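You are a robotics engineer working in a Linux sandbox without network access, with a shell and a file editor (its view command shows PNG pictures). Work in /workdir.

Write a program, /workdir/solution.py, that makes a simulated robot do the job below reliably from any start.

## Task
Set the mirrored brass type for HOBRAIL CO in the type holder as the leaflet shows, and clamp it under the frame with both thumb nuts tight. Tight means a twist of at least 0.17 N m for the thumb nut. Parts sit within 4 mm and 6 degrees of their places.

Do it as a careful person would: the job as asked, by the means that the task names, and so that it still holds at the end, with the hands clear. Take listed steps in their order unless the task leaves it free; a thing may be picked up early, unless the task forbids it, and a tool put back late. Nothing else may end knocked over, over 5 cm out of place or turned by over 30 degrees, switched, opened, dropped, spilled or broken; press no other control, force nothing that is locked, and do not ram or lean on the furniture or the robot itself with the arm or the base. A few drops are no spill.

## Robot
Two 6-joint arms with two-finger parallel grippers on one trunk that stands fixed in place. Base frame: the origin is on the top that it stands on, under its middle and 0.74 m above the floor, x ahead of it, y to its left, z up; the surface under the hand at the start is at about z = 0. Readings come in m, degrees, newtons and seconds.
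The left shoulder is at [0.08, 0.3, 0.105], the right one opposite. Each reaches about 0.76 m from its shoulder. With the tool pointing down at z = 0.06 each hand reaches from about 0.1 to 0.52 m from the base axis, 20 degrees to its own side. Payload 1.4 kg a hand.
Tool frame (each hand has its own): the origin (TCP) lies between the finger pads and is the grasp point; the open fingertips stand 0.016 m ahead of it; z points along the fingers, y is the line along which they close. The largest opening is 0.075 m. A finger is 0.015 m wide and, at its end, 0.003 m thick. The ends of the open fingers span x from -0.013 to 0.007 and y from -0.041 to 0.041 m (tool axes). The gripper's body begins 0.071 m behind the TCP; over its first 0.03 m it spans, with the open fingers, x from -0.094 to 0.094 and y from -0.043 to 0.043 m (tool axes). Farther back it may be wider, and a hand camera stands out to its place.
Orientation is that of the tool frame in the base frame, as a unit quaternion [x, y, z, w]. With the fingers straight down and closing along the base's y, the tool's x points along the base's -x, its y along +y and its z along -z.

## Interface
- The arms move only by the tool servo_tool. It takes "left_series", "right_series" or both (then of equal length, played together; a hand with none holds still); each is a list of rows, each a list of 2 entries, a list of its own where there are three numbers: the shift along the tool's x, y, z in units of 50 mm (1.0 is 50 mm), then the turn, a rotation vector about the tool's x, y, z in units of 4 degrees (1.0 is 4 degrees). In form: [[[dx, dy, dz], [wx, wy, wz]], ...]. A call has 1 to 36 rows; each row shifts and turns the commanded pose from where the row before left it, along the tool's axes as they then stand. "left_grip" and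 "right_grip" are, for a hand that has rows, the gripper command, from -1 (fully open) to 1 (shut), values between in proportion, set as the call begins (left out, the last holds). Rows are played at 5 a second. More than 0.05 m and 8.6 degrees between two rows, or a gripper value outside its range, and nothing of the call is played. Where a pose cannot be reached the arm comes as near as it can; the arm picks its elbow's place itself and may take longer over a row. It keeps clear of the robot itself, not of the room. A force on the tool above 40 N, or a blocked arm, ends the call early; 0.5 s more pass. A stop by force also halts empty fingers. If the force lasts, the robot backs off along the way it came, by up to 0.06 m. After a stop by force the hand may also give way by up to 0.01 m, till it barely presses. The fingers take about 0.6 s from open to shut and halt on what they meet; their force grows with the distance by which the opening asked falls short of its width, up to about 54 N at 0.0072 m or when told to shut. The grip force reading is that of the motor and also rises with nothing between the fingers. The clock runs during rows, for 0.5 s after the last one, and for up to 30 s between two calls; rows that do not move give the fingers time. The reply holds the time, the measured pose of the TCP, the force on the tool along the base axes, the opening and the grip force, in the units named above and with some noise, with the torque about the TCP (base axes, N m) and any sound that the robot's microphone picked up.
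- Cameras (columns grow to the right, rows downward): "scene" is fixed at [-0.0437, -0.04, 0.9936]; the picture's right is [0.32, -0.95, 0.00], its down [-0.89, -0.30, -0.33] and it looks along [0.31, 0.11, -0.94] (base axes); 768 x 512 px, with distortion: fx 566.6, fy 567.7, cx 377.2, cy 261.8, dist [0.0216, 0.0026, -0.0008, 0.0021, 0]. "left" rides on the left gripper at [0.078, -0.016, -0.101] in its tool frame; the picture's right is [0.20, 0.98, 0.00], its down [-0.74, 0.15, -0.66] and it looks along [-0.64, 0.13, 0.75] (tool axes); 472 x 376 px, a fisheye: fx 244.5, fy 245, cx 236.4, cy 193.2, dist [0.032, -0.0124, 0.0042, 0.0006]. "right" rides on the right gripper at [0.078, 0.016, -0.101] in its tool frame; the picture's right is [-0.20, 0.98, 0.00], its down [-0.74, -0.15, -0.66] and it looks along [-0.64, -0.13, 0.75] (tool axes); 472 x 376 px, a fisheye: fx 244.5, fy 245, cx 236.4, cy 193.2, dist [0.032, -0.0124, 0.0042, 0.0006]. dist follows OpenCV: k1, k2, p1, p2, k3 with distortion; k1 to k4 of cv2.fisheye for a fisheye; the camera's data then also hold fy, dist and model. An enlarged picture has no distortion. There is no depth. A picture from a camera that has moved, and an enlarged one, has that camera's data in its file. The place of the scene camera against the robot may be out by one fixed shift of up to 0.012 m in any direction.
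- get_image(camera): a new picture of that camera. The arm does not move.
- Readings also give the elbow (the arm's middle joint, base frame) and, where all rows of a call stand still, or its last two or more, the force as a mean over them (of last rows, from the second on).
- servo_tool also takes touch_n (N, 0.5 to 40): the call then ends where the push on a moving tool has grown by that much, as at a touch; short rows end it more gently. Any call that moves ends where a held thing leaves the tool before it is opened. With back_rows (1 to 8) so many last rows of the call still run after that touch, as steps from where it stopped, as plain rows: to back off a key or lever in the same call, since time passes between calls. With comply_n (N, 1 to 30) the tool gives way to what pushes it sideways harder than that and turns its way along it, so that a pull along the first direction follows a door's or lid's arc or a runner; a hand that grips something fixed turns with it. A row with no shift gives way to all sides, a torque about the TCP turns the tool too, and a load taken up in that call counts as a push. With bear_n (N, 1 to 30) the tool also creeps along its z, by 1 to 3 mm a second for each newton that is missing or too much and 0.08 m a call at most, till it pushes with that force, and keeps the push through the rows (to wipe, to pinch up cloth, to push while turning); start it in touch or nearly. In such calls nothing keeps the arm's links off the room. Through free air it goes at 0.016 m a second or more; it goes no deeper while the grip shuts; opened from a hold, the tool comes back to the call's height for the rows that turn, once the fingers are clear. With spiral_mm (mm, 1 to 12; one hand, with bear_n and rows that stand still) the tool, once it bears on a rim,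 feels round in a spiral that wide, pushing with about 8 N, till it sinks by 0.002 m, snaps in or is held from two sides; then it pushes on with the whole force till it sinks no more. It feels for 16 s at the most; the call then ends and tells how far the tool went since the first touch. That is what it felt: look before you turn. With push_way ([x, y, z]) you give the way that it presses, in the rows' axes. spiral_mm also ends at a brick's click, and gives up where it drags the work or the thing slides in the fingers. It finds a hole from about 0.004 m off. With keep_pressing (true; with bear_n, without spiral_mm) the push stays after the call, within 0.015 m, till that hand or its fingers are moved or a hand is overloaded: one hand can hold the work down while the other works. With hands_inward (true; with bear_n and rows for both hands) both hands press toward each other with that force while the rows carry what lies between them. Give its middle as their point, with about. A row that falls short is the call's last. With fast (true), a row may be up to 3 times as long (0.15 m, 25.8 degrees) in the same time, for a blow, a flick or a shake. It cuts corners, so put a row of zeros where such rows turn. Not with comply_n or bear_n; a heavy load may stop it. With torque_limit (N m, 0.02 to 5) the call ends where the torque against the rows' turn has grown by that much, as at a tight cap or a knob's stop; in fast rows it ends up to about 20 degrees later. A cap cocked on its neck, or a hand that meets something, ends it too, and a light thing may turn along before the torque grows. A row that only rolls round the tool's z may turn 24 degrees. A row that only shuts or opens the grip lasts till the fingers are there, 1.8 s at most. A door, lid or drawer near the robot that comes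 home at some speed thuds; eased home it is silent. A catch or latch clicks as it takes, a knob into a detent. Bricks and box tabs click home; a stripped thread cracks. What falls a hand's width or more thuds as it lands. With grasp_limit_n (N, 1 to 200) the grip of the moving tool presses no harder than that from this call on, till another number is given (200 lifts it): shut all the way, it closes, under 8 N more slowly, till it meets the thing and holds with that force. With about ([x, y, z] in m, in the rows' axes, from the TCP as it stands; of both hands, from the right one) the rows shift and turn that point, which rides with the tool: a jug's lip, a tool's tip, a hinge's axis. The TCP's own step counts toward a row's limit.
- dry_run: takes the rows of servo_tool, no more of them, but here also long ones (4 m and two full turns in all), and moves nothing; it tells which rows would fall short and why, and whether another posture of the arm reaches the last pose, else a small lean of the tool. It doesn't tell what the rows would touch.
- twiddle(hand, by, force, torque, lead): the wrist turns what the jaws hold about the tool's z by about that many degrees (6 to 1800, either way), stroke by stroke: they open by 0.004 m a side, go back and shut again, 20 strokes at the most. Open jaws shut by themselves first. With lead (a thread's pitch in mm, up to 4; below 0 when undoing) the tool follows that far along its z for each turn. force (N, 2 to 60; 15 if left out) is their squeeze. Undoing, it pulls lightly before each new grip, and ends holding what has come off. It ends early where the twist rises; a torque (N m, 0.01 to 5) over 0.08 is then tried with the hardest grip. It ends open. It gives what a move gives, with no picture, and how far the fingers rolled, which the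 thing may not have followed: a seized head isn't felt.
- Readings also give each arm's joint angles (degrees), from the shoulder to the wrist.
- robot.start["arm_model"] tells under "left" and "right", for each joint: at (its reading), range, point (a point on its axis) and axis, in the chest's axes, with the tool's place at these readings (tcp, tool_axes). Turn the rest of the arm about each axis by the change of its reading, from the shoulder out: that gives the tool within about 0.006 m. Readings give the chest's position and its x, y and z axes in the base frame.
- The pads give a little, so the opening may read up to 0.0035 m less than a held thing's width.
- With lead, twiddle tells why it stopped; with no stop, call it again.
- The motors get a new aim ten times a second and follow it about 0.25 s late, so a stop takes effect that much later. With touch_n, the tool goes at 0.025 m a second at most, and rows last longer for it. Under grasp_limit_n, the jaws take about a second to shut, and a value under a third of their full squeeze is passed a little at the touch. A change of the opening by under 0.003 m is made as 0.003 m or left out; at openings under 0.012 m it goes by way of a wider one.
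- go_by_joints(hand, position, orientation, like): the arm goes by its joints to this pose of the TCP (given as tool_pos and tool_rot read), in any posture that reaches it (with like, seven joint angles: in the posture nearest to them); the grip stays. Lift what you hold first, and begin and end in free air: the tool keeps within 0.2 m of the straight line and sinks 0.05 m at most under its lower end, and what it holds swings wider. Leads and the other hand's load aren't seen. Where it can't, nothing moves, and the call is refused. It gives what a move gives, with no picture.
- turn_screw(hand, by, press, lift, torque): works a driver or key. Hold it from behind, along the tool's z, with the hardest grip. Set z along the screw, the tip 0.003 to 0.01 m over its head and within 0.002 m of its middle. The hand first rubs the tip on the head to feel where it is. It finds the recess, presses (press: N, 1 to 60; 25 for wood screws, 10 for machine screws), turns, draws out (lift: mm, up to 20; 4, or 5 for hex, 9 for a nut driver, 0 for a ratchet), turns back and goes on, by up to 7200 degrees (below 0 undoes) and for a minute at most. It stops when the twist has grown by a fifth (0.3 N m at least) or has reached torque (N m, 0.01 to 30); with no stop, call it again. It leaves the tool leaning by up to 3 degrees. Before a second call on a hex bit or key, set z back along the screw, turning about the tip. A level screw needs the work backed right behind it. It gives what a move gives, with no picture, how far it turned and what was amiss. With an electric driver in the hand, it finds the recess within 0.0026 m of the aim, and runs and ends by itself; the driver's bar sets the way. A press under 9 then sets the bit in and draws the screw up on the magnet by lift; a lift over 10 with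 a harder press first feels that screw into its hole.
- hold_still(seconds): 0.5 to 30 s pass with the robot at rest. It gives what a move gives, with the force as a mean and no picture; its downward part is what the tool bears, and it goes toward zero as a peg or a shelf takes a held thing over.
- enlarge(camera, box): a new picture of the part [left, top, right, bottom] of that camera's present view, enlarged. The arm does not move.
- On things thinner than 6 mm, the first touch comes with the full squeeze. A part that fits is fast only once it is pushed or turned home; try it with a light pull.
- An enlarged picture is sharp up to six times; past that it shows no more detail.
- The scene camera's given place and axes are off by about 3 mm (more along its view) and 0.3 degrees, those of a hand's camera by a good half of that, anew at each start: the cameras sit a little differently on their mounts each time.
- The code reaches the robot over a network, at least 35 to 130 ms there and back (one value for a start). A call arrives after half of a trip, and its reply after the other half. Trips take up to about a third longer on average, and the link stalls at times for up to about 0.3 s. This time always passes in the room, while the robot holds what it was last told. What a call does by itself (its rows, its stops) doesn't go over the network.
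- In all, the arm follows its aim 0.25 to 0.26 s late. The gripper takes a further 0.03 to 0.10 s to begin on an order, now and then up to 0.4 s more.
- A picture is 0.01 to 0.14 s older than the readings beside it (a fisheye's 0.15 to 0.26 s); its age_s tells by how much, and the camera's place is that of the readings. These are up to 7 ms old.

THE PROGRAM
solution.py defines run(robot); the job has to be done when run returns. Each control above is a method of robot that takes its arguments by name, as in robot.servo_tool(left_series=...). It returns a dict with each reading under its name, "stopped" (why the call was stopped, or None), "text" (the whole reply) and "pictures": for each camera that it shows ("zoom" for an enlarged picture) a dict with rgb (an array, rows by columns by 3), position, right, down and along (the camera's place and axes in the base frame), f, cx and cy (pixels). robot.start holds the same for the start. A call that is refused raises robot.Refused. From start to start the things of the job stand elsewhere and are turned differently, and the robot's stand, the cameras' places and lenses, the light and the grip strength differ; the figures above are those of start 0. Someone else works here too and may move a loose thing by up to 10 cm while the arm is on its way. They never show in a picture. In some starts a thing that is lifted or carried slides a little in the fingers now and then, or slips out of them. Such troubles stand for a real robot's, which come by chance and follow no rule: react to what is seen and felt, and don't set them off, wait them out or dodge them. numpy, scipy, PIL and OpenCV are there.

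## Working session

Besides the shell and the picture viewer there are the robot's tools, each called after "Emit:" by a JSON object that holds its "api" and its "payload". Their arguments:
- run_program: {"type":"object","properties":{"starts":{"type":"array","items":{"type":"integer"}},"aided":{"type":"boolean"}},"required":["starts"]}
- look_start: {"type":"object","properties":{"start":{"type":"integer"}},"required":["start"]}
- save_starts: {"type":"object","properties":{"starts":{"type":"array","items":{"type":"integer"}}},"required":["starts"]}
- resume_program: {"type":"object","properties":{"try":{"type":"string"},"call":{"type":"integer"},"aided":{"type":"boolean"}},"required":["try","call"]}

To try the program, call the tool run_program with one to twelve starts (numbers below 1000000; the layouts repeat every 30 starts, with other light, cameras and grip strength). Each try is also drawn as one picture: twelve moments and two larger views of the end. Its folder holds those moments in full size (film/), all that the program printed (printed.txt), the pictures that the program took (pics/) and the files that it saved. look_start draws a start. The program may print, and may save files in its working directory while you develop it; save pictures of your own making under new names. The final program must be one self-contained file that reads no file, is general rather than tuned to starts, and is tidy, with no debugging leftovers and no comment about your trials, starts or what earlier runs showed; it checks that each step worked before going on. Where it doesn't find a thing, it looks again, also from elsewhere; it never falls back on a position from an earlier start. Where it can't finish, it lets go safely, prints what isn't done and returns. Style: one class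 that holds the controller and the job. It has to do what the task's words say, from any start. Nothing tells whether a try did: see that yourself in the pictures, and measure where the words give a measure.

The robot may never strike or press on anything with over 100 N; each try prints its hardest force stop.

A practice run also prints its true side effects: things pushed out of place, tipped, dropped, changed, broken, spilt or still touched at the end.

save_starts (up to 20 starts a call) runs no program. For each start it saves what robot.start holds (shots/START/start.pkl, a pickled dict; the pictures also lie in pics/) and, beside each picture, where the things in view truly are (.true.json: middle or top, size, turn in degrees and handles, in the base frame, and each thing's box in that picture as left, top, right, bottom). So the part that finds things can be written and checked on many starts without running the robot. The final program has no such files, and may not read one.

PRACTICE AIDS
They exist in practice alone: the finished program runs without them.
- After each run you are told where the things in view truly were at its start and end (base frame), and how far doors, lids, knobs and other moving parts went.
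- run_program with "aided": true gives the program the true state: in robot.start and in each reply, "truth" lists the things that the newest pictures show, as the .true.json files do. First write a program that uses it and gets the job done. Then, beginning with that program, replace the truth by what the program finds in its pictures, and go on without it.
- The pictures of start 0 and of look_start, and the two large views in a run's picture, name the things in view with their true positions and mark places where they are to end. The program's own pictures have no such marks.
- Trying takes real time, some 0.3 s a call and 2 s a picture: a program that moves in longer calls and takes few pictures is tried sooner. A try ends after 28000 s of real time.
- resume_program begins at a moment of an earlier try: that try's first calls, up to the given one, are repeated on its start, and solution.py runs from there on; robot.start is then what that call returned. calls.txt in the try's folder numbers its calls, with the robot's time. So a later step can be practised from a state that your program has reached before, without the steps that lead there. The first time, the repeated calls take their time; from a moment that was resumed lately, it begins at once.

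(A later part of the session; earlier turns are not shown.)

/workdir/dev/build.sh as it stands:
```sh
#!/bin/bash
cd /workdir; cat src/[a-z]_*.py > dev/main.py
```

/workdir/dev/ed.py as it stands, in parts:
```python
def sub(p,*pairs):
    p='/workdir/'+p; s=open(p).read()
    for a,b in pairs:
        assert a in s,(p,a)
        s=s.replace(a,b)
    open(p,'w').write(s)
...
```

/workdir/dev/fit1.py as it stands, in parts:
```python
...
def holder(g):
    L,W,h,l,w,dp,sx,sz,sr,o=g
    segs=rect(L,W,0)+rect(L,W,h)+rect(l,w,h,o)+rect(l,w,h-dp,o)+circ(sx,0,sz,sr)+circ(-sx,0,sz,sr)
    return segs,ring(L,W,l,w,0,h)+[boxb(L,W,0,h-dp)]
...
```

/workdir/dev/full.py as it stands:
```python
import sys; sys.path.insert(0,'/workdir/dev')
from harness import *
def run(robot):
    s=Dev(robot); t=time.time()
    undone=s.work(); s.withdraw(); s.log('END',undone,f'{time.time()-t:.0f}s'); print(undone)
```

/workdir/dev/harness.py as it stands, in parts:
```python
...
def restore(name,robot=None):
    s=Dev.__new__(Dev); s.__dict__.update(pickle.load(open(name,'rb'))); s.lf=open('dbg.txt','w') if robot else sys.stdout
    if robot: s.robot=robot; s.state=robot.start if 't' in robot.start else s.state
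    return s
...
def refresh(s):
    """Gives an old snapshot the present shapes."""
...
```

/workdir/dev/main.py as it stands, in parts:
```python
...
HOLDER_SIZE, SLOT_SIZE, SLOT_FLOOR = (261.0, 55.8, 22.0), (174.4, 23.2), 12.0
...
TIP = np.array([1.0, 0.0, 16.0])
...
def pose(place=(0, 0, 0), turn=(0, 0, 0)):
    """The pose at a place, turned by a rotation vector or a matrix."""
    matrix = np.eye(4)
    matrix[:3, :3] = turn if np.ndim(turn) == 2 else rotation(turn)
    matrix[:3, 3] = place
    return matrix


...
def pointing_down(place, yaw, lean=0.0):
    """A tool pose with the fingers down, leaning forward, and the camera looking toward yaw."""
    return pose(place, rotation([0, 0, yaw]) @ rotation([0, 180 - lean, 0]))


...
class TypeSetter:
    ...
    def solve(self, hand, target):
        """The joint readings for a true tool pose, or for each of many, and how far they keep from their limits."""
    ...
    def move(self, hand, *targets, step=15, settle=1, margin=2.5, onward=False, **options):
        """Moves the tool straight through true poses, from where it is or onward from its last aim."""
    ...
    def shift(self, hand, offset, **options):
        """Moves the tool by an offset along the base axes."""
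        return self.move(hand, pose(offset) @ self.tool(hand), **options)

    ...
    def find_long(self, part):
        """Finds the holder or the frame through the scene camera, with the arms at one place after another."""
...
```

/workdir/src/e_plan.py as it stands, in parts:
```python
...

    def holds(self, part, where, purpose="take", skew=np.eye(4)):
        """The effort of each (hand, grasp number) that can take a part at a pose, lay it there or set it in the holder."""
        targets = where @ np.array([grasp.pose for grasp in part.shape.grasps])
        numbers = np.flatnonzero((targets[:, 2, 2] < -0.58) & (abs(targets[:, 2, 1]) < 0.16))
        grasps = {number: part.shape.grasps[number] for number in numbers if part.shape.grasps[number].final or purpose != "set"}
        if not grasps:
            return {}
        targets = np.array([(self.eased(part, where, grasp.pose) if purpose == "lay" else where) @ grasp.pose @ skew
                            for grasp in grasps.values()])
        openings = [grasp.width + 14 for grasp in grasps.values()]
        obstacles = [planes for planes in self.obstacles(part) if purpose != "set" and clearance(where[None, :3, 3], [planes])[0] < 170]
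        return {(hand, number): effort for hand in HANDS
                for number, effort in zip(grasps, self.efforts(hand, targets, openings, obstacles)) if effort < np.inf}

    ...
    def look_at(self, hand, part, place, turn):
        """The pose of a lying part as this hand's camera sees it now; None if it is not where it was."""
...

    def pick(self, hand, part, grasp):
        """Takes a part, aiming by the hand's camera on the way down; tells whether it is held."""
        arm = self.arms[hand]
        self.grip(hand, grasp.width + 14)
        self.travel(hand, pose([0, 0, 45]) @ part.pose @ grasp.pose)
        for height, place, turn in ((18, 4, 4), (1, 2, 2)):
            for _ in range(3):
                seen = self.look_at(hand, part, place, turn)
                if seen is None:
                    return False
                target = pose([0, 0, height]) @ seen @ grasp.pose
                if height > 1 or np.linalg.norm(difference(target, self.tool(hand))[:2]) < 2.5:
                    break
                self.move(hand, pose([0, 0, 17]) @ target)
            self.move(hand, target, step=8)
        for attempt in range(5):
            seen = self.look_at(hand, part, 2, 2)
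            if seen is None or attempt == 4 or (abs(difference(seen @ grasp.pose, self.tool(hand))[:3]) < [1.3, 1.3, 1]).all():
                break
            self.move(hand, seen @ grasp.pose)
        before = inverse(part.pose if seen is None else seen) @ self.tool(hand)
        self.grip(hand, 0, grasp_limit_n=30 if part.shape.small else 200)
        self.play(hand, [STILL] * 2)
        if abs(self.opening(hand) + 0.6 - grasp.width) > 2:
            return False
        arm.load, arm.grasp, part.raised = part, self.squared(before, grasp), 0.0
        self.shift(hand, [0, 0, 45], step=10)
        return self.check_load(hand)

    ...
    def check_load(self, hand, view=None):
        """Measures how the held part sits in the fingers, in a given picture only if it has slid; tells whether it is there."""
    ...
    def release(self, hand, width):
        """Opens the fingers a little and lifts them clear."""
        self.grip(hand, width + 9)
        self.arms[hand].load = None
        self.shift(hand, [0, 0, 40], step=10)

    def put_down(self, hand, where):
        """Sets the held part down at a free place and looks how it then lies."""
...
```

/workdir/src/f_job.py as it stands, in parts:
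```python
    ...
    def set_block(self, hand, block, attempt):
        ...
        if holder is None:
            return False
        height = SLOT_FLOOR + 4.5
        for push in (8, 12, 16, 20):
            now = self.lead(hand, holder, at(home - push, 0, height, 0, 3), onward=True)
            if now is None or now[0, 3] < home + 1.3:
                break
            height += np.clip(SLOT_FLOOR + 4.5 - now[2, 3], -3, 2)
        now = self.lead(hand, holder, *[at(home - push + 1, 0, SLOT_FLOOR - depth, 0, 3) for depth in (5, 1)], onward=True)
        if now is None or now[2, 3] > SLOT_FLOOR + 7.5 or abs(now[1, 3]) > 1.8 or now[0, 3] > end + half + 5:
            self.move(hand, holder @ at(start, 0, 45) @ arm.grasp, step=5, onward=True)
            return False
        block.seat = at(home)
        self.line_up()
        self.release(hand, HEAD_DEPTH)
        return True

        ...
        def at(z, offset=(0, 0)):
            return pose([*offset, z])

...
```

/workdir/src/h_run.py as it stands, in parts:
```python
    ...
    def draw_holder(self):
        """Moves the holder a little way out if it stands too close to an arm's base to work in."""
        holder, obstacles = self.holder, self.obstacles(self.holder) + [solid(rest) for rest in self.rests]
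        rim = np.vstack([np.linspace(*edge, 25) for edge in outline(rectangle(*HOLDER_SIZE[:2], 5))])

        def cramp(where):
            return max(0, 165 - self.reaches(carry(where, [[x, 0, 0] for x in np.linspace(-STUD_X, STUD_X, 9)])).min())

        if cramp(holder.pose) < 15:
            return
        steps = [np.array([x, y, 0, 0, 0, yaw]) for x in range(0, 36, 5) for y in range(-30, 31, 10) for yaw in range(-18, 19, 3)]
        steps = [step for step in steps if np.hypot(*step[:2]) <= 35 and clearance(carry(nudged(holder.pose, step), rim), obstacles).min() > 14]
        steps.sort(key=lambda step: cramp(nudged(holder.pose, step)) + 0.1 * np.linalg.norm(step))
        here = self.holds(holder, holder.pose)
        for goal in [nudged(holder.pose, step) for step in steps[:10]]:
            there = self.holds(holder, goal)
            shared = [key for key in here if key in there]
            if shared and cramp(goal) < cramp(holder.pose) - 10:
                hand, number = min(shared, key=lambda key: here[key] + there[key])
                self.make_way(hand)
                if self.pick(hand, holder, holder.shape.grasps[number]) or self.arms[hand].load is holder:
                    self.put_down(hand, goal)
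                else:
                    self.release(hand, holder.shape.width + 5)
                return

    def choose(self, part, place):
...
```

```bash
cd /workdir; cat dev/harness.py dev/sum.sh dev/ed.py
```

```text
import sys,time,pickle,os; sys.path.insert(0,'/workdir/dev')
from main import *
import main
from PIL import Image
np.set_printoptions(precision=2,suppress=True,linewidth=170)
def overlay(s,found,name,rgb=None):
    v=found.view; im=(np.exp(v.image)-25).clip(0,255); im=(255*(im/255)**.7).astype(np.uint8)
    u,ok=s.project(v,carry(found.pose,found.shape.points[found.shown]))
    for x,y in u[ok]: im[int(round(y)),int(round(x))]=(255,0,0); im[int(round(y)),int(round(x))+1]=(255,0,0)
    cv2.putText(im,f'{found.shape.name} {found.score:.2f} sh{found.share:.2f} st{found.strain:.1f}',(4,14),0,.45,(0,255,0),1)
    if name: Image.fromarray(im).save(name+'.jpg',quality=88)
    return im
NAMES={**{c:f'letter {c.lower()} block' for c in 'HOBRAILC'},'_':'spacer block','nut':'thumb nut','holder':'type holder','frame':'clamp frame','board':'type board'}
class Dev(TypeSetter):
    def __init__(s,robot):
        s.truth=s.truth0=robot.start.get('truth'); s.n=0; s.calls=0; s.lf=open('dbg.txt','w'); s.t0=time.time()
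        super().__init__(robot)
    def log(s,*a): print(f'[{s.calls} t={s.state["t"]:.0f}]',*a,file=s.lf,flush=True)
    def call(s,name,**k):
        r=super().call(name,**k); s.calls+=1
        if r.get('stopped'): s.log('STOP',name,r['stopped'][:200])
        if 'out of reach' in r.get('text',''): s.log('REACH',[l for l in r['text'].split('\n') if 'out of reach' in l][0][-110:])
        if r.get('truth'): s.truth=r['truth']
        if name=='twiddle': s.log('NUT twiddle',k['torque'],[l for l in r['text'].split('\n') if 'rolled' in l or 'strokes' in l],tn(s))
        s.last=r
        return r
    def true(s,name,where):
        c=[t for t in s.truth or [] if t['name']==NAMES[name]]
        if not c: return ''
        t=min(c,key=lambda t:np.linalg.norm(np.array(t['centre'][:2])*1000-where[:2,3]))
        return f"err {where[:2,3]-np.array(t['centre'][:2])*1000} yaw {(heading(where[:3,0])-t['yaw']+90)%180-90:.1f} tz {t['centre'][2]} tilt {t.get('tilt')}"
    def show(s,tag,f):
        s.n+=1
        if f is None: s.log(s.n,tag,None); return
        overlay(s,f,f'v{s.n:03d}')
        v=f.view; pickle.dump(dict(png=cv2.imencode('.jpg',(np.exp(v.image)-24.5).clip(0,255).astype(np.uint8),[1,97])[1],view={k:x for k,x in vars(v).items() if k not in('image','device')},fit={k:x for k,x in vars(f).items() if k!='view'},truth=s.truth,tag=tag,state={k:x for k,x in s.state.items() if k not in('truth','text','pictures','arm_model')}),open(f'v{s.n:03d}.pkl','wb'))
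        s.log(s.n,tag,f.view.camera,f.shape.name,f'sc {f.score:.2f} sh {f.share:.2f} st {f.strain:.1f}',difference(f.pose,f.guess).round(1),s.true(f.shape.name,f.pose) if f.shape.name in NAMES else '')
    def locate(s,view,part,*a,**k):
        f=super().locate(view,part,*a,**k); s.show('locate',f); return f
    def check_load(s,hand,view=None):
        keep,g0=s.keep,s.arms[hand].grasp; s.keep=view is None; ok=super().check_load(hand,view); s.keep=keep
        if view is not None:
            if g0 is not s.arms[hand].grasp: s.log('SLID',difference(inverse(s.arms[hand].grasp),inverse(g0)).round(1))
            return ok
        g=inverse(s.arms[hand].grasp); s.log('   load',ok,'w',round(s.opening(hand),1),'F',s.state[hand+'_finger_force'],'in tool',g[:3,3],turn_of(g@inverse(pose(turn=np.round(g[:3,:3])))) if abs(g[2,2])>.9 else '')
        return ok
    keep=False
    def twist(s,*a,**k):
        r=super().twist(*a,**k); s.log('  twist',round(r),k,tn(s)); return r
    def start_nut(s,*a):
        r=super().start_nut(*a); s.log('NUT start',r,tn(s)); return r
    def true_rel(s,name,where):
        H=[t for t in s.truth or [] if 'holder' in t['name']]; c=[t for t in s.truth or [] if t['name']==NAMES[name]]
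        if not H or not c: return ''
        t=min(c,key=lambda t:np.linalg.norm(np.array(t['centre'][:2])*1000-where[:2,3]))
        Hp=pose([*np.array(H[0]['centre'][:2])*1000,12],[0,0,H[0]['yaw']%180]); p=carry(inverse(Hp),np.array(t['centre'])*1000)
        return f"TRUE {p-[0,0,t['size'][2]*0+{'_':11.6,'nut':7.5,'frame':4}.get(name,12.5)]} tilt {t.get('tilt')}"
    def note(s,h,H,tag):
        if H is None: s.log('  ',tag,'no holder'); return
        B=s.held_in(h,H); t=turn_of(B@pose(turn=[0,0,180*(B[0,0]<0)]))
        s.log('  ',tag,'at',B[:3,3].round(1),t.round(1),'F',s.state[h+'_force'],s.true_rel(s.arms[h].load.shape.name,H@B))
    def see_holder(s,h,*a,**k):
        s.keep=True; r=super().see_holder(h,*a,**k); s.keep=False
        if s.arms[h].load is not None: s.note(h,r and r.pose,'')
        return r
    def fit(s,*a,**k):
        f=super().fit(*a,**k); s.nfit=getattr(s,'nfit',0)+1
        if s.keep: s.show('fit',f)
        return f
    def best_fit(s,*a,**k):
        keep,s.keep,s.nfit=s.keep,False,0; f=super().best_fit(*a,**k); s.keep=keep
        if keep: s.show(f'fit x{s.nfit}',f)
        return f
    def plan(s,part,seat):
        t=time.time(); r=super().plan(part,seat)
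        s.log('PLAN',part.shape.name,part.pose[:3,3].round(),r and (r.hand,r.grasp.axis,r.grasp.pose[:3,2].round(2),r.stop if r.stop is None else (r.stop[:3,3].round(),r.stop[2,:3].round(1))),f'{time.time()-t:.1f}s'); return r
    def search(s,*parts):
        t=time.time(); s.log('SEARCH',[p.shape.name for p in parts]); r=super().search(*parts)
        s.log('SEARCHED',r,f'{time.time()-t:.0f}s',[(p.shape.name,None if p.pose is None else (*p.pose[:2,3].round().astype(int).tolist(),round(p.pose[2,2]))) for p in s.loose()]); return r
    def spot(s,view,*a):
        s.nv=getattr(s,'nv',0)+1
        if view is not None and s.nv<90: s.snapshot(f'spot{s.nv:02d}.pkl',sv=Record(**{**vars(view),'image':view.image.astype(np.float16)}),sa=a)
        r=super().spot(view,*a)
        if r: s.log('  spot',s.nv,view.camera,[(f.shape.name,f.pose[:2,3].round().astype(int).tolist(),round(f.pose[2,2]),round(float(f.merit),2)) for f in r])
        return r
    def give_up(s,h,part):
        s.log('GIVEUP',h,part.shape.name,'w',round(s.opening(h),1)); return super().give_up(h,part)
    def set_block(s,h,b,a):
        r=super().set_block(h,b,a); s.log('SET',b.shape.name,h,r); return r
    def measure_line(s,h):
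        r=super().measure_line(h); x=-87.2; o=[]
        for b in s.blocks:
            w=b.shape.width
            if any(b is q for q in r):
                t=s.true_rel(b.shape.name,s.holder.pose@b.seat)
                o.append(f'{b.shape.name} {b.seat[0,3]-x-w/2:.1f},{b.seat[1,3]:.1f}'+(f'({float(t[6:].split()[0].rstrip("]"))-x-w/2:.1f})' if t and t[6]!=' ' else f'({float(t[6:].split()[0])-x-w/2:.1f})' if t else ''))
            x+=w
        s.log('LINE',' '.join(o)); return r
    def calibrate_mount(s,h):
        s.keep=True; r=super().calibrate_mount(h); s.keep=False; s.log('mount',h,r,s.arms[h].mount_error); return r
    def add_block(s,b):
        s.snapshot(f'snap{s.calls}.pkl'); return super().add_block(b)
    def add_frame(s):
        s.snapshot(f'snap{s.calls}.pkl'); r=super().add_frame(); s.log('FRAME',r); return r
    def add_nut(s,*a):
        s.snapshot(f'snap{s.calls}.pkl'); r=super().add_nut(*a); s.log('NUT',r,tn(s)); return r
    def draw_holder(s):
        s.snapshot(f'snap{s.calls}.pkl'); a=s.holder.pose; super().draw_holder(); s.log('DRAW',difference(s.holder.pose,a))
    def inspect(s,c):
        s.log('  inspect',c.round()); return super().inspect(c)
    def find_long(s,p):
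        r=super().find_long(p); s.log('LONG',p.shape.name,r,r and p.pose[:3,3].round()); return r
    def snapshot(s,name,**k):
        d={a:b for a,b in s.__dict__.items() if a not in('robot','lf','last')}; d['state']={a:b for a,b in s.state.items() if a!='pictures'}; d.update(k); pickle.dump(d,open(name,'wb'))
def restore(name,robot=None):
    s=Dev.__new__(Dev); s.__dict__.update(pickle.load(open(name,'rb'))); s.lf=open('dbg.txt','w') if robot else sys.stdout
    if robot: s.robot=robot; s.state=robot.start if 't' in robot.start else s.state
    return s
def from_truth(s):
    off=s.holder.pose[:2,3]-np.array([t for t in s.truth if 'holder' in t['name']][0]['centre'][:2])*1000
    pool=list(s.truth0)
    for p in s.blocks+s.nuts:
        c=[t for t in pool if t['name']==NAMES[p.shape.name]]
        if c: pool.remove(c[0]); p.pose=pose([*(np.array(c[0]['centre'][:2])*1000+off),12],[0,0,c[0]['yaw']])
def refresh(s):
    """Gives an old snapshot the present shapes."""
    s.shapes={l:block_shape(l) for l in WIDTHS}; s.shapes.update(nut=nut_shape(),holder=holder_shape(),frame=frame_shape())
    for p in s.parts:
        p.shape=s.shapes[p.shape.name]
        for k,v in vars(s.make_part('nut')).items():
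            if not hasattr(p,k): setattr(p,k,v)
    for a in s.arms.values():
        a.holder_seen=getattr(a,'holder_seen',None); a.misses=getattr(a,'misses',[])
        a.twists=np.zeros((6,4,4)); a.twists[:,:3,:3],a.twists[:,:3,3]=np.cross(np.eye(3),a.axes[:,None]),np.cross(a.points,a.axes)
    s.walls=s.surroundings()
    return s
def tn(s,name='nut'):
    H=[t for t in s.truth if 'holder' in t['name']]
    if not H: return 'no holder'
    Hp=pose([*np.array(H[0]['centre'][:2])*1000,12],[0,0,H[0]['yaw']%180])
    return [(carry(inverse(Hp),np.array(t['centre'])*1000-[0,0,7.5]).round(1).tolist(),t['yaw'],t['tilt']) for t in s.truth if t['name']==NAMES[name] and t['centre'][2]>.03]
def brief(s,h):
    t=s.last.get('text','').split('\n')
    return [l[:400] for l in t if not any(l.startswith(k) for k in('left_','right_','chest','t:'))],s.state[h+'_force'],s.state[h+'_wrist_torque'],s.joints(h),s.opening(h)
def _rake(s,p):
    s.log('RAKE',p.shape.name,p.pose[:3,3].round()); TypeSetter.rake(s,p)
Dev.rake=_rake
#!/bin/bash
for d in "$@"; do echo "== $d"; grep -E "PLAN|SLID|RAKE|DRAW|LONG|SEARCHED|GIVEUP|SET|LINE|mount|STOP|REACH|FRAME|NUT" $d/dbg.txt | sed -E 's/array\(//g; s/ +/ /g; s/\.([], ])/\1/g' | cut -c1-${W:-150}; done
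def sub(p,*pairs):
    p='/workdir/'+p; s=open(p).read()
    for a,b in pairs:
        assert a in s,(p,a)
        s=s.replace(a,b)
    open(p,'w').write(s)
def method(p,name,new):
    """replace a whole method/function by name"""
    import re
    p='/workdir/'+p; s=open(p).read()
    m=re.search(r'^((    )?(@staticmethod\n    )?def '+name+r'\()',s,re.M); assert m,name
    ind='    ' if m.group(2) else ''
    e=re.search(r'\n\n+(?='+ind+r'(def |@|# ----|class ))',s[m.end():])
    end=m.end()+e.start() if e else len(s.rstrip('\n'))
    s=s[:m.start()]+new.strip('\n')+s[end:] if new.strip() else s[:m.start()]+s[end:].lstrip('\n')
    open(p,'w').write(s)
```

```bash
cd /workdir; cat > /tmp/e.py <<'EOF'
import sys; sys.path.insert(0,'/workdir/dev')
from ed import *
sub('src/f_job.py',("at(home - push + 1, 0, SLOT_FLOOR - depth, 0, 3) for depth in (5, 1)]","at(home - push - 3, 0, SLOT_FLOOR - depth, 0, 3) for depth in (5, 1)]"))
sub('src/e_plan.py',(', purpose="take", skew=np.eye(4)):',', purpose="take"):'),(" @ grasp.pose @ skew\n"," @ grasp.pose\n"),
 ("def pick(self, hand, part, grasp):","def pick(self, hand, part, grasp, lift=45):"),
 ("self.shift(hand, [0, 0, 45], step=10)\n        return self.check_load(hand)","self.shift(hand, [0, 0, lift], step=10)\n        return self.check_load(hand)"))
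sub('src/h_run.py',("""                if self.pick(hand, holder, holder.shape.grasps[number]) or self.arms[hand].load is holder:
                    self.put_down(hand, goal)
                else:
                    self.release(hand, holder.shape.width + 5)
                return
""","""                if self.pick(hand, holder, holder.shape.grasps[number], lift=18):
                    for height in (8, 5, -3):
                        self.move(hand, pose([0, 0, height]) @ goal @ self.arms[hand].grasp, step=4)
                    holder.pose = goal
                self.release(hand, holder.shape.width + 5)
                if self.look_at(hand, holder, 5, 3) is None:
                    self.find_long(holder)
                return
"""))
EOF
python3 /tmp/e.py; dev/build.sh; python3 -c "import sys; sys.path.insert(0,'dev'); import harness"; cp dev/full.py solution.py; du -sh runs; df -h /workdir | tail -1
```

```text
5.3G	runs
/dev/vda        252G  6.8G   75G   9% /
```

Emit:
{"api": "run_program", "payload": {"starts": [0,2,14,17], "aided": true}}

```text
start 0: the program ran to its end; ended at 1638 s after 970 calls; force stops 0; side effects: none; picture: runs/030_start0/film.png
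truly, at the start (base frame, m): type holder middle [0.192, 0.244, 0.03], turned 107.0 degrees; letter h block middle [0.193, -0.185, 0.024], turned -17.0 degrees; letter o block middle [0.322, 0.369, 0.024], turned -70.0 degrees; letter b block middle [0.385, -0.223, 0.024], turned -55.0 degrees; letter r block middle [0.383, 0.391, 0.024], turned 51.0 degrees; letter a block middle [0.29, 0.28, 0.024], turned -90.0 degrees; letter i block middle [0.302, 0.118, 0.024], turned -47.0 degrees; letter l block middle [0.425, -0.069, 0.024], turned -108.0 degrees; spacer block middle [0.29, 0.335, 0.024], turned -90.0 degrees; letter c block middle [0.282, -0.284, 0.024], turned 66.0 degrees; letter o block middle [0.431, 0.247, 0.024], turned 80.0 degrees; clamp frame middle [0.38, 0.09, 0.024], turned -90.0 degrees; thumb nut middle [0.431, 0.177, 0.02], turned -98.0 degrees; thumb nut middle [0.333, -0.109, 0.02], turned -6.0 degrees; type board middle [0.345, 0.09, 0.01], turned -90.0 degrees; blue t-shirt middle [0.282, -0.519, 0.032], its own corners (two of the hem, then the upper outer ends) [[0.361, -0.515, 0.001], [0.289, -0.523, 0.001], [0.233, -0.421, 0.001], [0.337, -0.596, 0.001]], the middle of its top edge [0.198, -0.497, 0.005], 20% lying open
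truly, at the end (base frame, m): type holder middle [0.222, 0.241, 0.03], turned 89.0 degrees; letter h block middle [0.221, 0.163, 0.036], turned 89.0 degrees; letter o block middle [0.223, 0.316, 0.036], turned -91.0 degrees; letter b block middle [0.222, 0.201, 0.036], turned -91.0 degrees; letter r block middle [0.222, 0.217, 0.036], turned -91.0 degrees; letter a block middle [0.222, 0.236, 0.036], turned -91.0 degrees; letter i block middle [0.222, 0.253, 0.036], turned -91.0 degrees; letter l block middle [0.223, 0.266, 0.036], turned -91.0 degrees; spacer block middle [0.223, 0.28, 0.036], turned 89.0 degrees; letter c block middle [0.223, 0.296, 0.036], turned -91.0 degrees; letter o block middle [0.221, 0.183, 0.036], turned 89.0 degrees; clamp frame middle [0.223, 0.242, 0.038], turned -91.0 degrees; thumb nut middle [0.224, 0.356, 0.049], turned -119.0 degrees; thumb nut middle [0.22, 0.126, 0.049], turned -56.0 degrees; blue t-shirt middle [0.282, -0.519, 0.032], its own corners (two of the hem, then the upper outer ends) [[0.361, -0.515, 0.001], [0.289, -0.523, 0.001], [0.233, -0.421, 0.001], [0.337, -0.596, 0.001]], the middle of its top edge [0.198, -0.497, 0.005], 20% lying open
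[]

start 2: the program ran to its end; ended at 1508 s after 730 calls; force stops 0; side effects: none; picture: runs/030_start2/film.png
truly, at the start (base frame, m): type holder middle [0.219, -0.022, 0.03], turned -91.0 degrees; letter o block middle [0.223, 0.373, 0.024], turned -101.0 degrees; letter b block middle [0.292, -0.372, 0.024], turned -72.0 degrees; letter r block middle [0.407, 0.26, 0.024], turned -122.0 degrees; letter a block middle [0.207, 0.189, 0.024], turned -110.0 degrees; letter i block middle [0.375, -0.186, 0.024], turned 176.0 degrees; letter l block middle [0.378, -0.122, 0.024], turned 131.0 degrees; spacer block middle [0.237, 0.223, 0.024], turned -91.0 degrees; letter c block middle [0.204, -0.41, 0.024], turned -137.0 degrees; letter o block middle [0.427, 0.039, 0.024], turned -126.0 degrees; clamp frame middle [0.324, -0.023, 0.024], turned -91.0 degrees; thumb nut middle [0.249, 0.177, 0.02], turned -162.0 degrees; thumb nut middle [0.397, -0.053, 0.02], turned -41.0 degrees; type board middle [0.289, -0.022, 0.01], turned -91.0 degrees; type leaflet middle [0.565, -0.01, 0.133], turned -90.0 degrees; blue t-shirt middle [0.232, -0.619, 0.032], its own corners (two of the hem, then the upper outer ends) [[0.311, -0.615, 0.001], [0.239, -0.623, 0.001], [0.183, -0.521, 0.001], [0.287, -0.696, 0.001]], the middle of its top edge [0.148, -0.597, 0.005], 20% lying open
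truly, at the end (base frame, m): type holder middle [0.219, -0.022, 0.03], turned -91.0 degrees; letter h block middle [0.138, -0.256, 0.024], turned -10.0 degrees; letter o block middle [0.223, 0.373, 0.024], turned -101.0 degrees; letter b block middle [0.292, -0.372, 0.024], turned -72.0 degrees; letter r block middle [0.407, 0.26, 0.024], turned -122.0 degrees; letter a block middle [0.207, 0.189, 0.024], turned -110.0 degrees; letter i block middle [0.375, -0.186, 0.024], turned 176.0 degrees; letter l block middle [0.378, -0.122, 0.024], turned 131.0 degrees; spacer block middle [0.237, 0.223, 0.024], turned -91.0 degrees; letter c block middle [0.318, -0.273, 0.024], turned 121.0 degrees; letter o block middle [0.427, 0.039, 0.024], turned -126.0 degrees; clamp frame middle [0.324, -0.023, 0.024], turned -91.0 degrees; thumb nut middle [0.249, 0.177, 0.02], turned -162.0 degrees; thumb nut middle [0.397, -0.053, 0.02], turned -41.0 degrees; blue t-shirt middle [0.232, -0.619, 0.032], its own corners (two of the hem, then the upper outer ends) [[0.311, -0.615, 0.001], [0.239, -0.623, 0.001], [0.183, -0.521, 0.001], [0.287, -0.696, 0.001]], the middle of its top edge [0.148, -0.597, 0.005], 20% lying open
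['block H', 'block O', 'block B', 'block R', 'block A', 'block I', 'block L', 'block spacer', 'block C', 'block O', 'frame', 'right nut', 'left nut']

start 14: the program ran to its end; ended at 1988 s after 1221 calls; force stops 0; side effects: none; picture: runs/030_start14/film.png
truly, at the start (base frame, m): type holder middle [0.211, 0.028, 0.03], turned 62.0 degrees; letter h block middle [0.281, -0.237, 0.024], turned 118.0 degrees; letter o block middle [0.255, 0.401, 0.024], turned -177.0 degrees; letter b block middle [0.354, -0.248, 0.024], turned -65.0 degrees; letter r block middle [0.384, 0.454, 0.024], turned -32.0 degrees; letter a block middle [0.248, 0.337, 0.024], turned 140.0 degrees; letter i block middle [0.386, -0.092, 0.024], turned -128.0 degrees; letter l block middle [0.471, 0.094, 0.024], turned 18.0 degrees; spacer block middle [0.144, 0.273, 0.007], turned 112.0 degrees; letter c block middle [0.201, -0.166, 0.024], turned 58.0 degrees; letter o block middle [0.43, 0.217, 0.024], turned 64.0 degrees; clamp frame middle [0.375, 0.093, 0.024], turned -91.0 degrees; thumb nut middle [0.365, 0.265, 0.02], turned 142.0 degrees; thumb nut middle [0.473, 0.048, 0.02], turned 31.0 degrees; type board middle [0.34, 0.094, 0.01], turned -91.0 degrees; blue t-shirt middle [0.282, -0.519, 0.032], its own corners (two of the hem, then the upper outer ends) [[0.361, -0.515, 0.001], [0.289, -0.523, 0.001], [0.233, -0.421, 0.001], [0.337, -0.596, 0.001]], the middle of its top edge [0.198, -0.497, 0.005], 20% lying open
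truly, at the end (base frame, m): type holder middle [0.21, 0.028, 0.03], turned 62.0 degrees; letter h block middle [0.173, -0.041, 0.036], turned -118.0 degrees; letter o block middle [0.245, 0.094, 0.036], turned 62.0 degrees; letter b block middle [0.191, -0.008, 0.036], turned -118.0 degrees; letter r block middle [0.199, 0.006, 0.036], turned -118.0 degrees; letter a block middle [0.207, 0.023, 0.036], turned -118.0 degrees; letter i block middle [0.215, 0.038, 0.036], turned -118.0 degrees; letter l block middle [0.222, 0.05, 0.036], turned -118.0 degrees; spacer block middle [0.228, 0.062, 0.036], turned 62.0 degrees; letter c block middle [0.236, 0.076, 0.036], turned -118.0 degrees; letter o block middle [0.182, -0.024, 0.036], turned -118.0 degrees; clamp frame middle [0.21, 0.027, 0.038], turned -118.0 degrees; thumb nut middle [0.264, 0.129, 0.049], turned -153.0 degrees; thumb nut middle [0.156, -0.074, 0.049], turned 149.0 degrees; blue t-shirt middle [0.282, -0.519, 0.032], its own corners (two of the hem, then the upper outer ends) [[0.361, -0.515, 0.001], [0.289, -0.523, 0.001], [0.233, -0.421, 0.001], [0.337, -0.596, 0.001]], the middle of its top edge [0.198, -0.497, 0.005], 20% lying open; type board middle [0.34, 0.094, 0.01], turned -91.0 degrees
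[]

start 17: the program ran to its end; ended at 2441 s after 1188 calls; force stops 0; side effects: none; picture: runs/030_start17/film.png
truly, at the start (base frame, m): type holder middle [0.275, 0.09, 0.03], turned -90.0 degrees; letter h block middle [0.237, -0.241, 0.024], turned 126.0 degrees; letter o block middle [0.299, 0.45, 0.024], turned 91.0 degrees; letter b block middle [0.394, -0.215, 0.024], turned -155.0 degrees; letter r block middle [0.451, 0.366, 0.024], turned 162.0 degrees; letter a block middle [0.151, 0.267, 0.011], turned -73.0 degrees; letter i block middle [0.452, -0.044, 0.024], turned -74.0 degrees; letter l block middle [0.44, 0.07, 0.024], turned 96.0 degrees; spacer block middle [0.232, 0.34, 0.024], turned 108.0 degrees; letter c block middle [0.216, -0.177, 0.024], turned 107.0 degrees; letter o block middle [0.461, 0.258, 0.024], turned -30.0 degrees; clamp frame middle [0.38, 0.09, 0.024], turned -90.0 degrees; thumb nut middle [0.491, 0.147, 0.02], turned -9.0 degrees; thumb nut middle [0.346, -0.099, 0.02], turned -128.0 degrees; type board middle [0.345, 0.09, 0.01], turned -90.0 degrees; blue t-shirt middle [0.282, -0.519, 0.032], its own corners (two of the hem, then the upper outer ends) [[0.361, -0.515, 0.001], [0.289, -0.523, 0.001], [0.233, -0.421, 0.001], [0.337, -0.596, 0.001]], the middle of its top edge [0.198, -0.497, 0.005], 20% lying open
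truly, at the end (base frame, m): type holder middle [0.275, 0.09, 0.03], turned -90.0 degrees; letter h block middle [0.275, 0.012, 0.036], turned -90.0 degrees; letter o block middle [0.299, 0.45, 0.024], turned 91.0 degrees; letter b block middle [0.275, 0.049, 0.036], turned -90.0 degrees; letter r block middle [0.275, 0.066, 0.036], turned -90.0 degrees; letter a block middle [0.14, 0.326, 0.011], turned -82.0 degrees; letter i block middle [0.452, -0.044, 0.024], turned -74.0 degrees; letter l block middle [0.44, 0.07, 0.024], turned 96.0 degrees; spacer block middle [0.232, 0.34, 0.024], turned 108.0 degrees; letter c block middle [0.216, -0.177, 0.024], turned 107.0 degrees; letter o block middle [0.275, 0.031, 0.036], turned -90.0 degrees; clamp frame middle [0.38, 0.09, 0.024], turned -90.0 degrees; thumb nut middle [0.491, 0.147, 0.02], turned -9.0 degrees; thumb nut middle [0.346, -0.099, 0.02], turned -128.0 degrees; blue t-shirt middle [0.282, -0.519, 0.032], its own corners (two of the hem, then the upper outer ends) [[0.361, -0.515, 0.001], [0.289, -0.523, 0.001], [0.233, -0.421, 0.001], [0.337, -0.596, 0.001]], the middle of its top edge [0.198, -0.497, 0.005], 20% lying open
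['block A', 'block I', 'block L', 'block spacer', 'block C', 'block O', 'frame', 'right nut', 'left nut']
```

```bash
cd /workdir; W=150 dev/sum.sh runs/030_start2 | head -60; W=150 dev/sum.sh runs/030_start17 | grep -v LINE | sed -n '1,75p'
```

```text
== runs/030_start2
[7 t=16] LONG holder True [226 -25 12]
[9 t=16] LONG frame True [331 -27 20]
[11 t=22] mount left True [1.9 0.19 3.14]
[31 t=66] mount right True [2.29 0.27 2.25]
[164 t=354] SEARCHED True 182s [('H', (137, -318, 1)), ('O', (434, 36, 1)), ('B', (302, -376, 1)), ('R', (415, 261, 1)), ('A', (215, 188, 1)), ('I', (
[164 t=354] DRAW [0 0 0 0 0 0]
[164 t=354] PLAN H [ 137 -318 12] None 17.5s
[164 t=354] RAKE H [ 137 -318 12]
[185 t=419] REACH as far as the arm can: row 21 (row 21: the arm would meet the robot's body; short by 0.003 m and 1.0 degrees)
[187 t=420] SEARCHED True 22s [('H', (144, -261, 1)), ('O', (434, 36, 1)), ('B', (302, -376, 1)), ('R', (415, 261, 1)), ('A', (215, 188, 1)), ('I', (3
[187 t=420] PLAN H [ 144 -261 12] None 21.9s
[187 t=420] RAKE H [ 144 -261 12]
[191 t=461] REACH hed as far as the arm can: row 32 (row 32: the arm would meet the other arm; short by 0.014 m and 2.0 degrees)
[192 t=462] REACH ached as far as the arm can: row 2 (row 2: the arm would meet the other arm; short by 0.023 m and 3.0 degrees)
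[193 t=463] REACH ached as far as the arm can: row 2 (row 2: the arm would meet the other arm; short by 0.022 m and 3.0 degrees)
[196 t=468] REACH hed as far as the arm can: row 12 (row 12: the arm would meet the other arm; short by 0.004 m and 0.0 degrees)
[197 t=469] REACH ached as far as the arm can: row 5 (row 5: the arm would meet the other arm; short by 0.007 m and 0.0 degrees)
[198 t=470] REACH ached as far as the arm can: row 1 (row 1: the arm would meet the other arm; short by 0.024 m and 0.0 degrees)
[199 t=471] REACH ached as far as the arm can: row 1 (row 1: the arm would meet the other arm; short by 0.025 m and 0.0 degrees)
[200 t=472] REACH ached as far as the arm can: row 1 (row 1: the arm would meet the other arm; short by 0.025 m and 0.0 degrees)
[233 t=548] SEARCHED True 67s [('H', (197, -421, 0)), ('O', (434, 36, 1)), ('B', (302, -376, 1)), ('R', (415, 261, 1)), ('A', (215, 188, 1)), ('I', (3
[233 t=548] PLAN H [ 197 -421 21] ('right', 2, [-1, 0, 0]), ([ 328, -273, 21]), [1, 0, 0]))) 17.1s
[257 t=596] PLAN H [ 328 -273 21] ('right', 1, [-0.79, 0 , -0.61]), ([ 317, -267, 12]), [0, 0, 1]))) 2.8s
[299 t=664] SEARCHED True 23s [('H', (144, -260, 1)), ('O', (434, 36, 1)), ('B', (302, -376, 1)), ('R', (415, 261, 1)), ('A', (215, 188, 1)), ('I', (3
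[299 t=664] PLAN H [ 144 -260 12] None 18.2s
[299 t=664] RAKE H [ 144 -260 12]
[303 t=705] REACH hed as far as the arm can: row 32 (row 32: the arm would meet the other arm; short by 0.027 m and 3.0 degrees)
[304 t=706] REACH ached as far as the arm can: row 2 (row 2: the arm would meet the other arm; short by 0.027 m and 4.0 degrees)
[305 t=707] REACH ached as far as the arm can: row 2 (row 2: the arm would meet the other arm; short by 0.028 m and 4.0 degrees)
[308 t=713] REACH hed as far as the arm can: row 16 (row 16: the arm would meet the other arm; short by 0.004 m and 0.0 degrees)
[310 t=716] REACH ached as far as the arm can: row 1 (row 1: the arm would meet the other arm; short by 0.021 m and 0.0 degrees)
[311 t=716] REACH ached as far as the arm can: row 1 (row 1: the arm would meet the other arm; short by 0.022 m and 0.0 degrees)
[312 t=717] REACH ached as far as the arm can: row 1 (row 1: the arm would meet the other arm; short by 0.022 m and 0.0 degrees)
[354 t=806] SEARCHED True 61s [('H', (144, -260, 1)), ('O', (434, 36, 1)), ('B', (302, -376, 1)), ('R', (415, 261, 1)), ('A', (215, 188, 1)), ('I', (3
[354 t=806] PLAN H [ 144 -260 12] None 18.5s
[354 t=806] RAKE H [ 144 -260 12]
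[358 t=844] REACH hed as far as the arm can: row 16 (row 16: the arm would meet the other arm; short by 0.015 m and 2.0 degrees)
[359 t=844] REACH ached as far as the arm can: row 2 (row 2: the arm would meet the other arm; short by 0.025 m and 3.0 degrees)
[360 t=846] REACH ached as far as the arm can: row 2 (row 2: the arm would meet the other arm; short by 0.024 m and 3.0 degrees)
[363 t=851] REACH hed as far as the arm can: row 14 (row 14: the arm would meet the other arm; short by 0.004 m and 0.0 degrees)
[365 t=854] REACH ached as far as the arm can: row 1 (row 1: the arm would meet the other arm; short by 0.021 m and 0.0 degrees)
[366 t=854] REACH ached as far as the arm can: row 1 (row 1: the arm would meet the other arm; short by 0.021 m and 0.0 degrees)
[367 t=855] REACH ached as far as the arm can: row 1 (row 1: the arm would meet the other arm; short by 0.022 m and 0.0 degrees)
[409 t=945] SEARCHED True 67s [('H', (144, -260, 1)), ('O', (434, 36, 1)), ('B', (302, -376, 1)), ('R', (415, 261, 1)), ('A', (215, 188, 1)), ('I', (3
[409 t=945] PLAN H [ 144 -260 12] None 19.8s
[409 t=945] RAKE H [ 144 -260 12]
[413 t=983] REACH hed as far as the arm can: row 16 (row 16: the arm would meet the other arm; short by 0.013 m and 2.0 degrees)
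[414 t=984] REACH ached as far as the arm can: row 2 (row 2: the arm would meet the other arm; short by 0.025 m and 3.0 degrees)
[415 t=985] REACH ached as far as the arm can: row 2 (row 2: the arm would meet the other arm; short by 0.024 m and 3.0 degrees)
[418 t=990] REACH hed as far as the arm can: row 13 (row 13: the arm would meet the other arm; short by 0.004 m and 0.0 degrees)
[419 t=992] REACH ached as far as the arm can: row 5 (row 5: the arm would meet the other arm; short by 0.009 m and 0.0 degrees)
[420 t=993] REACH ached as far as the arm can: row 1 (row 1: the arm would meet the other arm; short by 0.023 m and 0.0 degrees)
[421 t=994] REACH ached as far as the arm can: row 1 (row 1: the arm would meet the other arm; short by 0.025 m and 0.0 degrees)
[422 t=995] REACH ached as far as the arm can: row 1 (row 1: the arm would meet the other arm; short by 0.023 m and 0.0 degrees)
[464 t=1084] SEARCHED True 70s [('H', (144, -260, 1)), ('O', (434, 36, 1)), ('B', (302, -376, 1)), ('R', (415, 261, 1)), ('A', (215, 188, 1)), ('I', (
[464 t=1084] PLAN H [ 144 -260 12] None 23.2s
[464 t=1084] RAKE H [ 144 -260 12]
[468 t=1122] REACH ached as far as the arm can: row 9 (row 9: the arm would meet the other arm; short by 0.017 m and 1.0 degrees)
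[469 t=1123] REACH ached as far as the arm can: row 2 (row 2: the arm would meet the other arm; short by 0.019 m and 1.0 degrees)
== runs/030_start17
[5 t=8] LONG holder True [277 85 12]
[7 t=8] LONG frame True [382 85 20]
[9 t=15] mount left True [0.46 0.92 0.32]
[28 t=58] mount right True [ 3.13 -0.87 1.43]
[117 t=240] SEARCHED True 114s [('H', (236, -245, 1)), ('O', (461, 255, 1)), ('B', (396, -219, 1)), ('R', (451, 361, 1)), ('A', (163, 267, 0)), ('I', 
[117 t=240] DRAW [0 0 0 0 0 0]
[117 t=240] PLAN H [ 236 -245 12] ('right', 1, [ 0, 0, -1]), None) 0.1s
[154 t=286] SET H right True
[156 t=288] PLAN O [461 255 12] ('left', 1, [ 0.26, 0 , -0.97]), None) 0.1s
[196 t=341] SET O left True
[198 t=342] PLAN B [ 396 -219 12] ('right', 1, [-0.26, 0 , -0.97]), None) 0.0s
[202 t=356] GIVEUP right B w 31.5
[219 t=379] SEARCHED True 18s [('B', (459, -167, 1)), ('R', (451, 361, 1)), ('A', (163, 267, 0)), ('I', (454, -50, 1)), ('L', (441, 64, 1)), ('_', (23
[219 t=379] PLAN B [ 459 -167 12] ('right', 1, [-0.26, 0 , -0.97]), None) 0.0s
[256 t=425] SET B right True
[258 t=427] PLAN R [451 361 12] ('left', 0, [ 0, 0, -1]), ([311, 370, 12]), [0, 0, 1]))) 5.1s
[283 t=469] PLAN R [312 370 12] ('left', 1, [ 0, 0, -1]), None) 0.0s
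[316 t=514] SET R left True
[318 t=516] PLAN A [163 267 12] None 23.0s
[318 t=516] RAKE A [163 267 12]
[407 t=709] SEARCHED True 95s [('A', (140, 322, -1)), ('I', (451, -51, 1)), ('L', (441, 64, 1)), ('_', (232, 337, 1)), ('C', (215, -180, 1)), ('O', (2
[407 t=709] PLAN A [140 322 25] None 19.1s
[407 t=709] RAKE A [140 322 25]
[486 t=861] SEARCHED True 90s [('A', (140, 321, -1)), ('I', (451, -51, 1)), ('L', (441, 64, 1)), ('_', (232, 337, 1)), ('C', (215, -180, 1)), ('O', (2
[486 t=861] PLAN A [140 321 25] None 20.6s
[486 t=861] RAKE A [140 321 25]
[500 t=902] SEARCHED True 30s [('A', (153, 323, 0)), ('I', (451, -51, 1)), ('L', (441, 64, 1)), ('_', (232, 337, 1)), ('C', (215, -180, 1)), ('O', (29
[500 t=902] PLAN A [153 323 12] None 24.1s
[500 t=902] RAKE A [153 323 12]
[514 t=943] SEARCHED True 28s [('A', (152, 323, 0)), ('I', (451, -51, 1)), ('L', (441, 64, 1)), ('_', (232, 337, 1)), ('C', (215, -180, 1)), ('O', (29
[514 t=943] PLAN A [152 323 12] None 27.0s
[514 t=943] RAKE A [152 323 12]
[528 t=983] SEARCHED True 31s [('A', (139, 320, -1)), ('I', (451, -51, 1)), ('L', (441, 64, 1)), ('_', (232, 337, 1)), ('C', (215, -180, 1)), ('O', (2
[528 t=983] PLAN A [139 320 25] None 24.9s
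[528 t=983] RAKE A [139 320 25]
[542 t=1023] SEARCHED True 28s [('A', (140, 320, -1)), ('I', (451, -51, 1)), ('L', (441, 64, 1)), ('_', (232, 337, 1)), ('C', (215, -180, 1)), ('O', (
[542 t=1023] PLAN A [140 320 25] None 19.4s
[542 t=1023] RAKE A [140 320 25]
[556 t=1063] SEARCHED True 28s [('A', (139, 320, -1)), ('I', (451, -51, 1)), ('L', (441, 64, 1)), ('_', (232, 337, 1)), ('C', (215, -180, 1)), ('O', (
[556 t=1063] PLAN A [139 320 25] None 21.5s
[556 t=1063] RAKE A [139 320 25]
[570 t=1103] SEARCHED True 29s [('A', (153, 323, 0)), ('I', (451, -51, 1)), ('L', (441, 64, 1)), ('_', (232, 337, 1)), ('C', (215, -180, 1)), ('O', (2
[570 t=1103] PLAN A [153 323 12] None 20.1s
[570 t=1103] RAKE A [153 323 12]
[584 t=1144] SEARCHED True 26s [('A', (152, 323, 0)), ('I', (451, -51, 1)), ('L', (441, 64, 1)), ('_', (232, 337, 1)), ('C', (215, -180, 1)), ('O', (2
[584 t=1144] PLAN A [152 323 12] None 20.3s
[584 t=1144] RAKE A [152 323 12]
[598 t=1185] SEARCHED True 26s [('A', (140, 320, -1)), ('I', (451, -51, 1)), ('L', (441, 64, 1)), ('_', (232, 337, 1)), ('C', (215, -180, 1)), ('O', (
[598 t=1185] PLAN A [140 320 25] None 20.2s
[598 t=1185] RAKE A [140 320 25]
[612 t=1226] SEARCHED True 30s [('A', (152, 322, 0)), ('I', (451, -51, 1)), ('L', (441, 64, 1)), ('_', (232, 337, 1)), ('C', (215, -180, 1)), ('O', (2
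[612 t=1226] PLAN A [152 322 12] None 19.6s
[612 t=1226] RAKE A [152 322 12]
[691 t=1378] SEARCHED True 92s [('A', (140, 321, -1)), ('I', (451, -51, 1)), ('L', (441, 64, 1)), ('_', (232, 337, 1)), ('C', (215, -180, 1)), ('O', (
[691 t=1378] PLAN A [140 321 25] None 18.2s
[691 t=1378] RAKE A [140 321 25]
[770 t=1531] SEARCHED True 94s [('A', (140, 321, -1)), ('I', (451, -51, 1)), ('L', (441, 64, 1)), ('_', (232, 337, 1)), ('C', (215, -180, 1)), ('O', (
[770 t=1531] PLAN A [140 321 25] None 18.3s
[770 t=1531] RAKE A [140 321 25]
[784 t=1571] SEARCHED True 29s [('A', (153, 322, 0)), ('I', (451, -51, 1)), ('L', (441, 64, 1)), ('_', (232, 337, 1)), ('C', (215, -180, 1)), ('O', (2
[784 t=1571] PLAN A [153 322 12] None 17.8s
[784 t=1571] RAKE A [153 322 12]
[798 t=1609] SEARCHED True 27s [('A', (140, 320, -1)), ('I', (451, -51, 1)), ('L', (441, 64, 1)), ('_', (232, 337, 1)), ('C', (215, -180, 1)), ('O', (
[798 t=1609] PLAN A [140 320 25] None 17.6s
[798 t=1609] RAKE A [140 320 25]
[812 t=1648] SEARCHED True 27s [('A', (140, 320, -1)), ('I', (451, -51, 1)), ('L', (441, 64, 1)), ('_', (232, 337, 1)), ('C', (215, -180, 1)), ('O', (
[812 t=1648] PLAN A [140 320 25] None 17.4s
[812 t=1648] RAKE A [140 320 25]
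[891 t=1796] SEARCHED True 86s [('A', (140, 321, -1)), ('I', (451, -51, 1)), ('L', (441, 64, 1)), ('_', (232, 337, 1)), ('C', (215, -180, 1)), ('O', (
[891 t=1796] PLAN A [140 321 25] None 16.9s
[891 t=1796] RAKE A [140 321 25]
[905 t=1834] SEARCHED True 24s [('A', (152, 323, 0)), ('I', (451, -51, 1)), ('L', (441, 64, 1)), ('_', (232, 337, 1)), ('C', (215, -180, 1)), ('O', (2
[905 t=1834] PLAN A [152 323 12] None 17.6s
[905 t=1834] RAKE A [152 323 12]
```

```bash
cd /workdir; ls runs/030_start2/snap* runs/030_start17/snap*; cat > dev/t_r.py <<'EOF'
import sys; sys.path.insert(0,'/workdir/dev')
from harness import *
s=refresh(restore('runs/030_start2/snap164.pkl'))
a=s.arms['right']; print(a.limits.T, a.points, a.errors)
a.errors*=0
for z in (22,10):
  for r in (50,60,70,80,90,100,115,130):
    P=np.array([80+r,-300,z]); 
    opts=[(lean,yaw,roll) for lean in (0,10,20,30,40,50,60) for yaw in range(0,360 if lean else 1,15) for roll in range(0,360,15)]
    T=np.array([pose(P)@pointing_down([0,0,0],yaw,lean)@pose(turn=[0,0,roll])@pose(-TIP) for lean,yaw,roll in opts])
    J,sl=s.solve('right',T)
    ok=sl>3
    lim=np.minimum(J-a.limits[:,0],a.limits[:,1]-J).min(1)>3
    O=np.array(opts)
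    print(z,r,'ok',ok.sum(),'joints only',(lim&(sl>-90)).sum(),{int(l):(sorted(set(O[ok&(O[:,0]==l),1].tolist()))[::2],int((ok&(O[:,0]==l)).sum())) for l in set(O[ok,0]) if r<85} , 'flat',(ok&(abs(T[:,2,1])<.3)).sum())
EOF
python3 dev/t_r.py
```

```text
runs/030_start17/snap117.pkl
runs/030_start17/snap156.pkl
runs/030_start17/snap198.pkl
runs/030_start17/snap258.pkl
runs/030_start17/snap318.pkl
runs/030_start2/snap164.pkl
[[-148.  -88.    2.  -88.    2. -118.]
 [ 173.  118.  175.   88.  178.  118.]] [[  60.  -300.    64. ]
 [  80.  -299.9  104.9]
 [ 198.5 -299.2  340.9]
 [ 450.2 -297.8  357.3]
 [ 486.9 -297.6  281.9]
 [ 446.1 -297.7  248.1]] [ 1.28  0.85 -0.98 -0.59  2.7   0.29 -0.5  -0.29 -0.17  1.5  -4.08  0.15]
22 50 ok 225 joints only 2180 {40: ([135, 165, 195, 225], 38), 50: ([120, 150, 180, 210, 240], 83), 60: ([105, 135, 165, 195, 225, 255], 100), 30: ([165, 195], 4)} flat 64
22 60 ok 309 joints only 2239 {40: ([120, 150, 180, 210, 240], 68), 50: ([105, 135, 165, 195, 225, 255], 111), 20: ([180], 2), 60: ([105, 135, 165, 195, 225, 255], 109), 30: ([135, 165, 195, 225], 19)} flat 90
22 70 ok 406 joints only 2268 {40: ([105, 135, 165, 195, 225, 255], 104), 50: ([105, 135, 165, 195, 225, 255], 134), 20: ([135, 165, 195, 225], 12), 60: ([90, 120, 150, 180, 210, 240, 270], 110), 30: ([120, 150, 180, 210, 240], 46)} flat 117
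22 80 ok 517 joints only 2299 {40: ([90, 120, 150, 180, 210, 240, 270], 137), 10: ([150, 180, 210, 240], 7), 50: ([90, 120, 150, 180, 210, 240, 270], 149), 20: ([120, 150, 180, 210, 240], 31), 60: ([90, 120, 150, 180, 210, 240, 270], 106), 30: ([105, 135, 165, 195, 225, 255], 87)} flat 158
22 90 ok 632 joints only 2303 {} flat 208
22 100 ok 768 joints only 2287 {} flat 287
22 115 ok 1037 joints only 2238 {} flat 484
22 130 ok 1323 joints only 2203 {} flat 720
10 50 ok 231 joints only 2253 {40: ([135, 165, 195, 225], 29), 50: ([120, 150, 180, 210, 240], 81), 60: ([105, 135, 165, 195, 225, 255], 119), 30: ([180], 2)} flat 56
10 60 ok 327 joints only 2304 {40: ([120, 150, 180, 210, 240], 61), 50: ([105, 135, 165, 195, 225, 255], 115), 20: ([195], 1), 60: ([105, 135, 165, 195, 225, 255], 134), 30: ([135, 165, 195, 225], 16)} flat 80
10 70 ok 436 joints only 2337 {40: ([105, 135, 165, 195, 225, 255], 100), 50: ([105, 135, 165, 195, 225, 255], 143), 20: ([135, 165, 195, 225], 10), 60: ([90, 120, 150, 180, 210, 240, 270], 143), 30: ([120, 150, 180, 210, 240], 40)} flat 108
10 80 ok 553 joints only 2358 {40: ([105, 135, 165, 195, 225, 255], 134), 10: ([150, 180, 210, 240], 7), 50: ([90, 120, 150, 180, 210, 240, 270], 161), 20: ([120, 150, 180, 210, 240], 29), 60: ([90, 120, 150, 180, 210, 240, 270], 142), 30: ([105, 135, 165, 195, 225, 255], 80)} flat 150
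10 90 ok 680 joints only 2364 {} flat 206
10 100 ok 816 joints only 2336 {} flat 287
10 115 ok 1085 joints only 2284 {} flat 479
10 130 ok 1377 joints only 2242 {} flat 726
```

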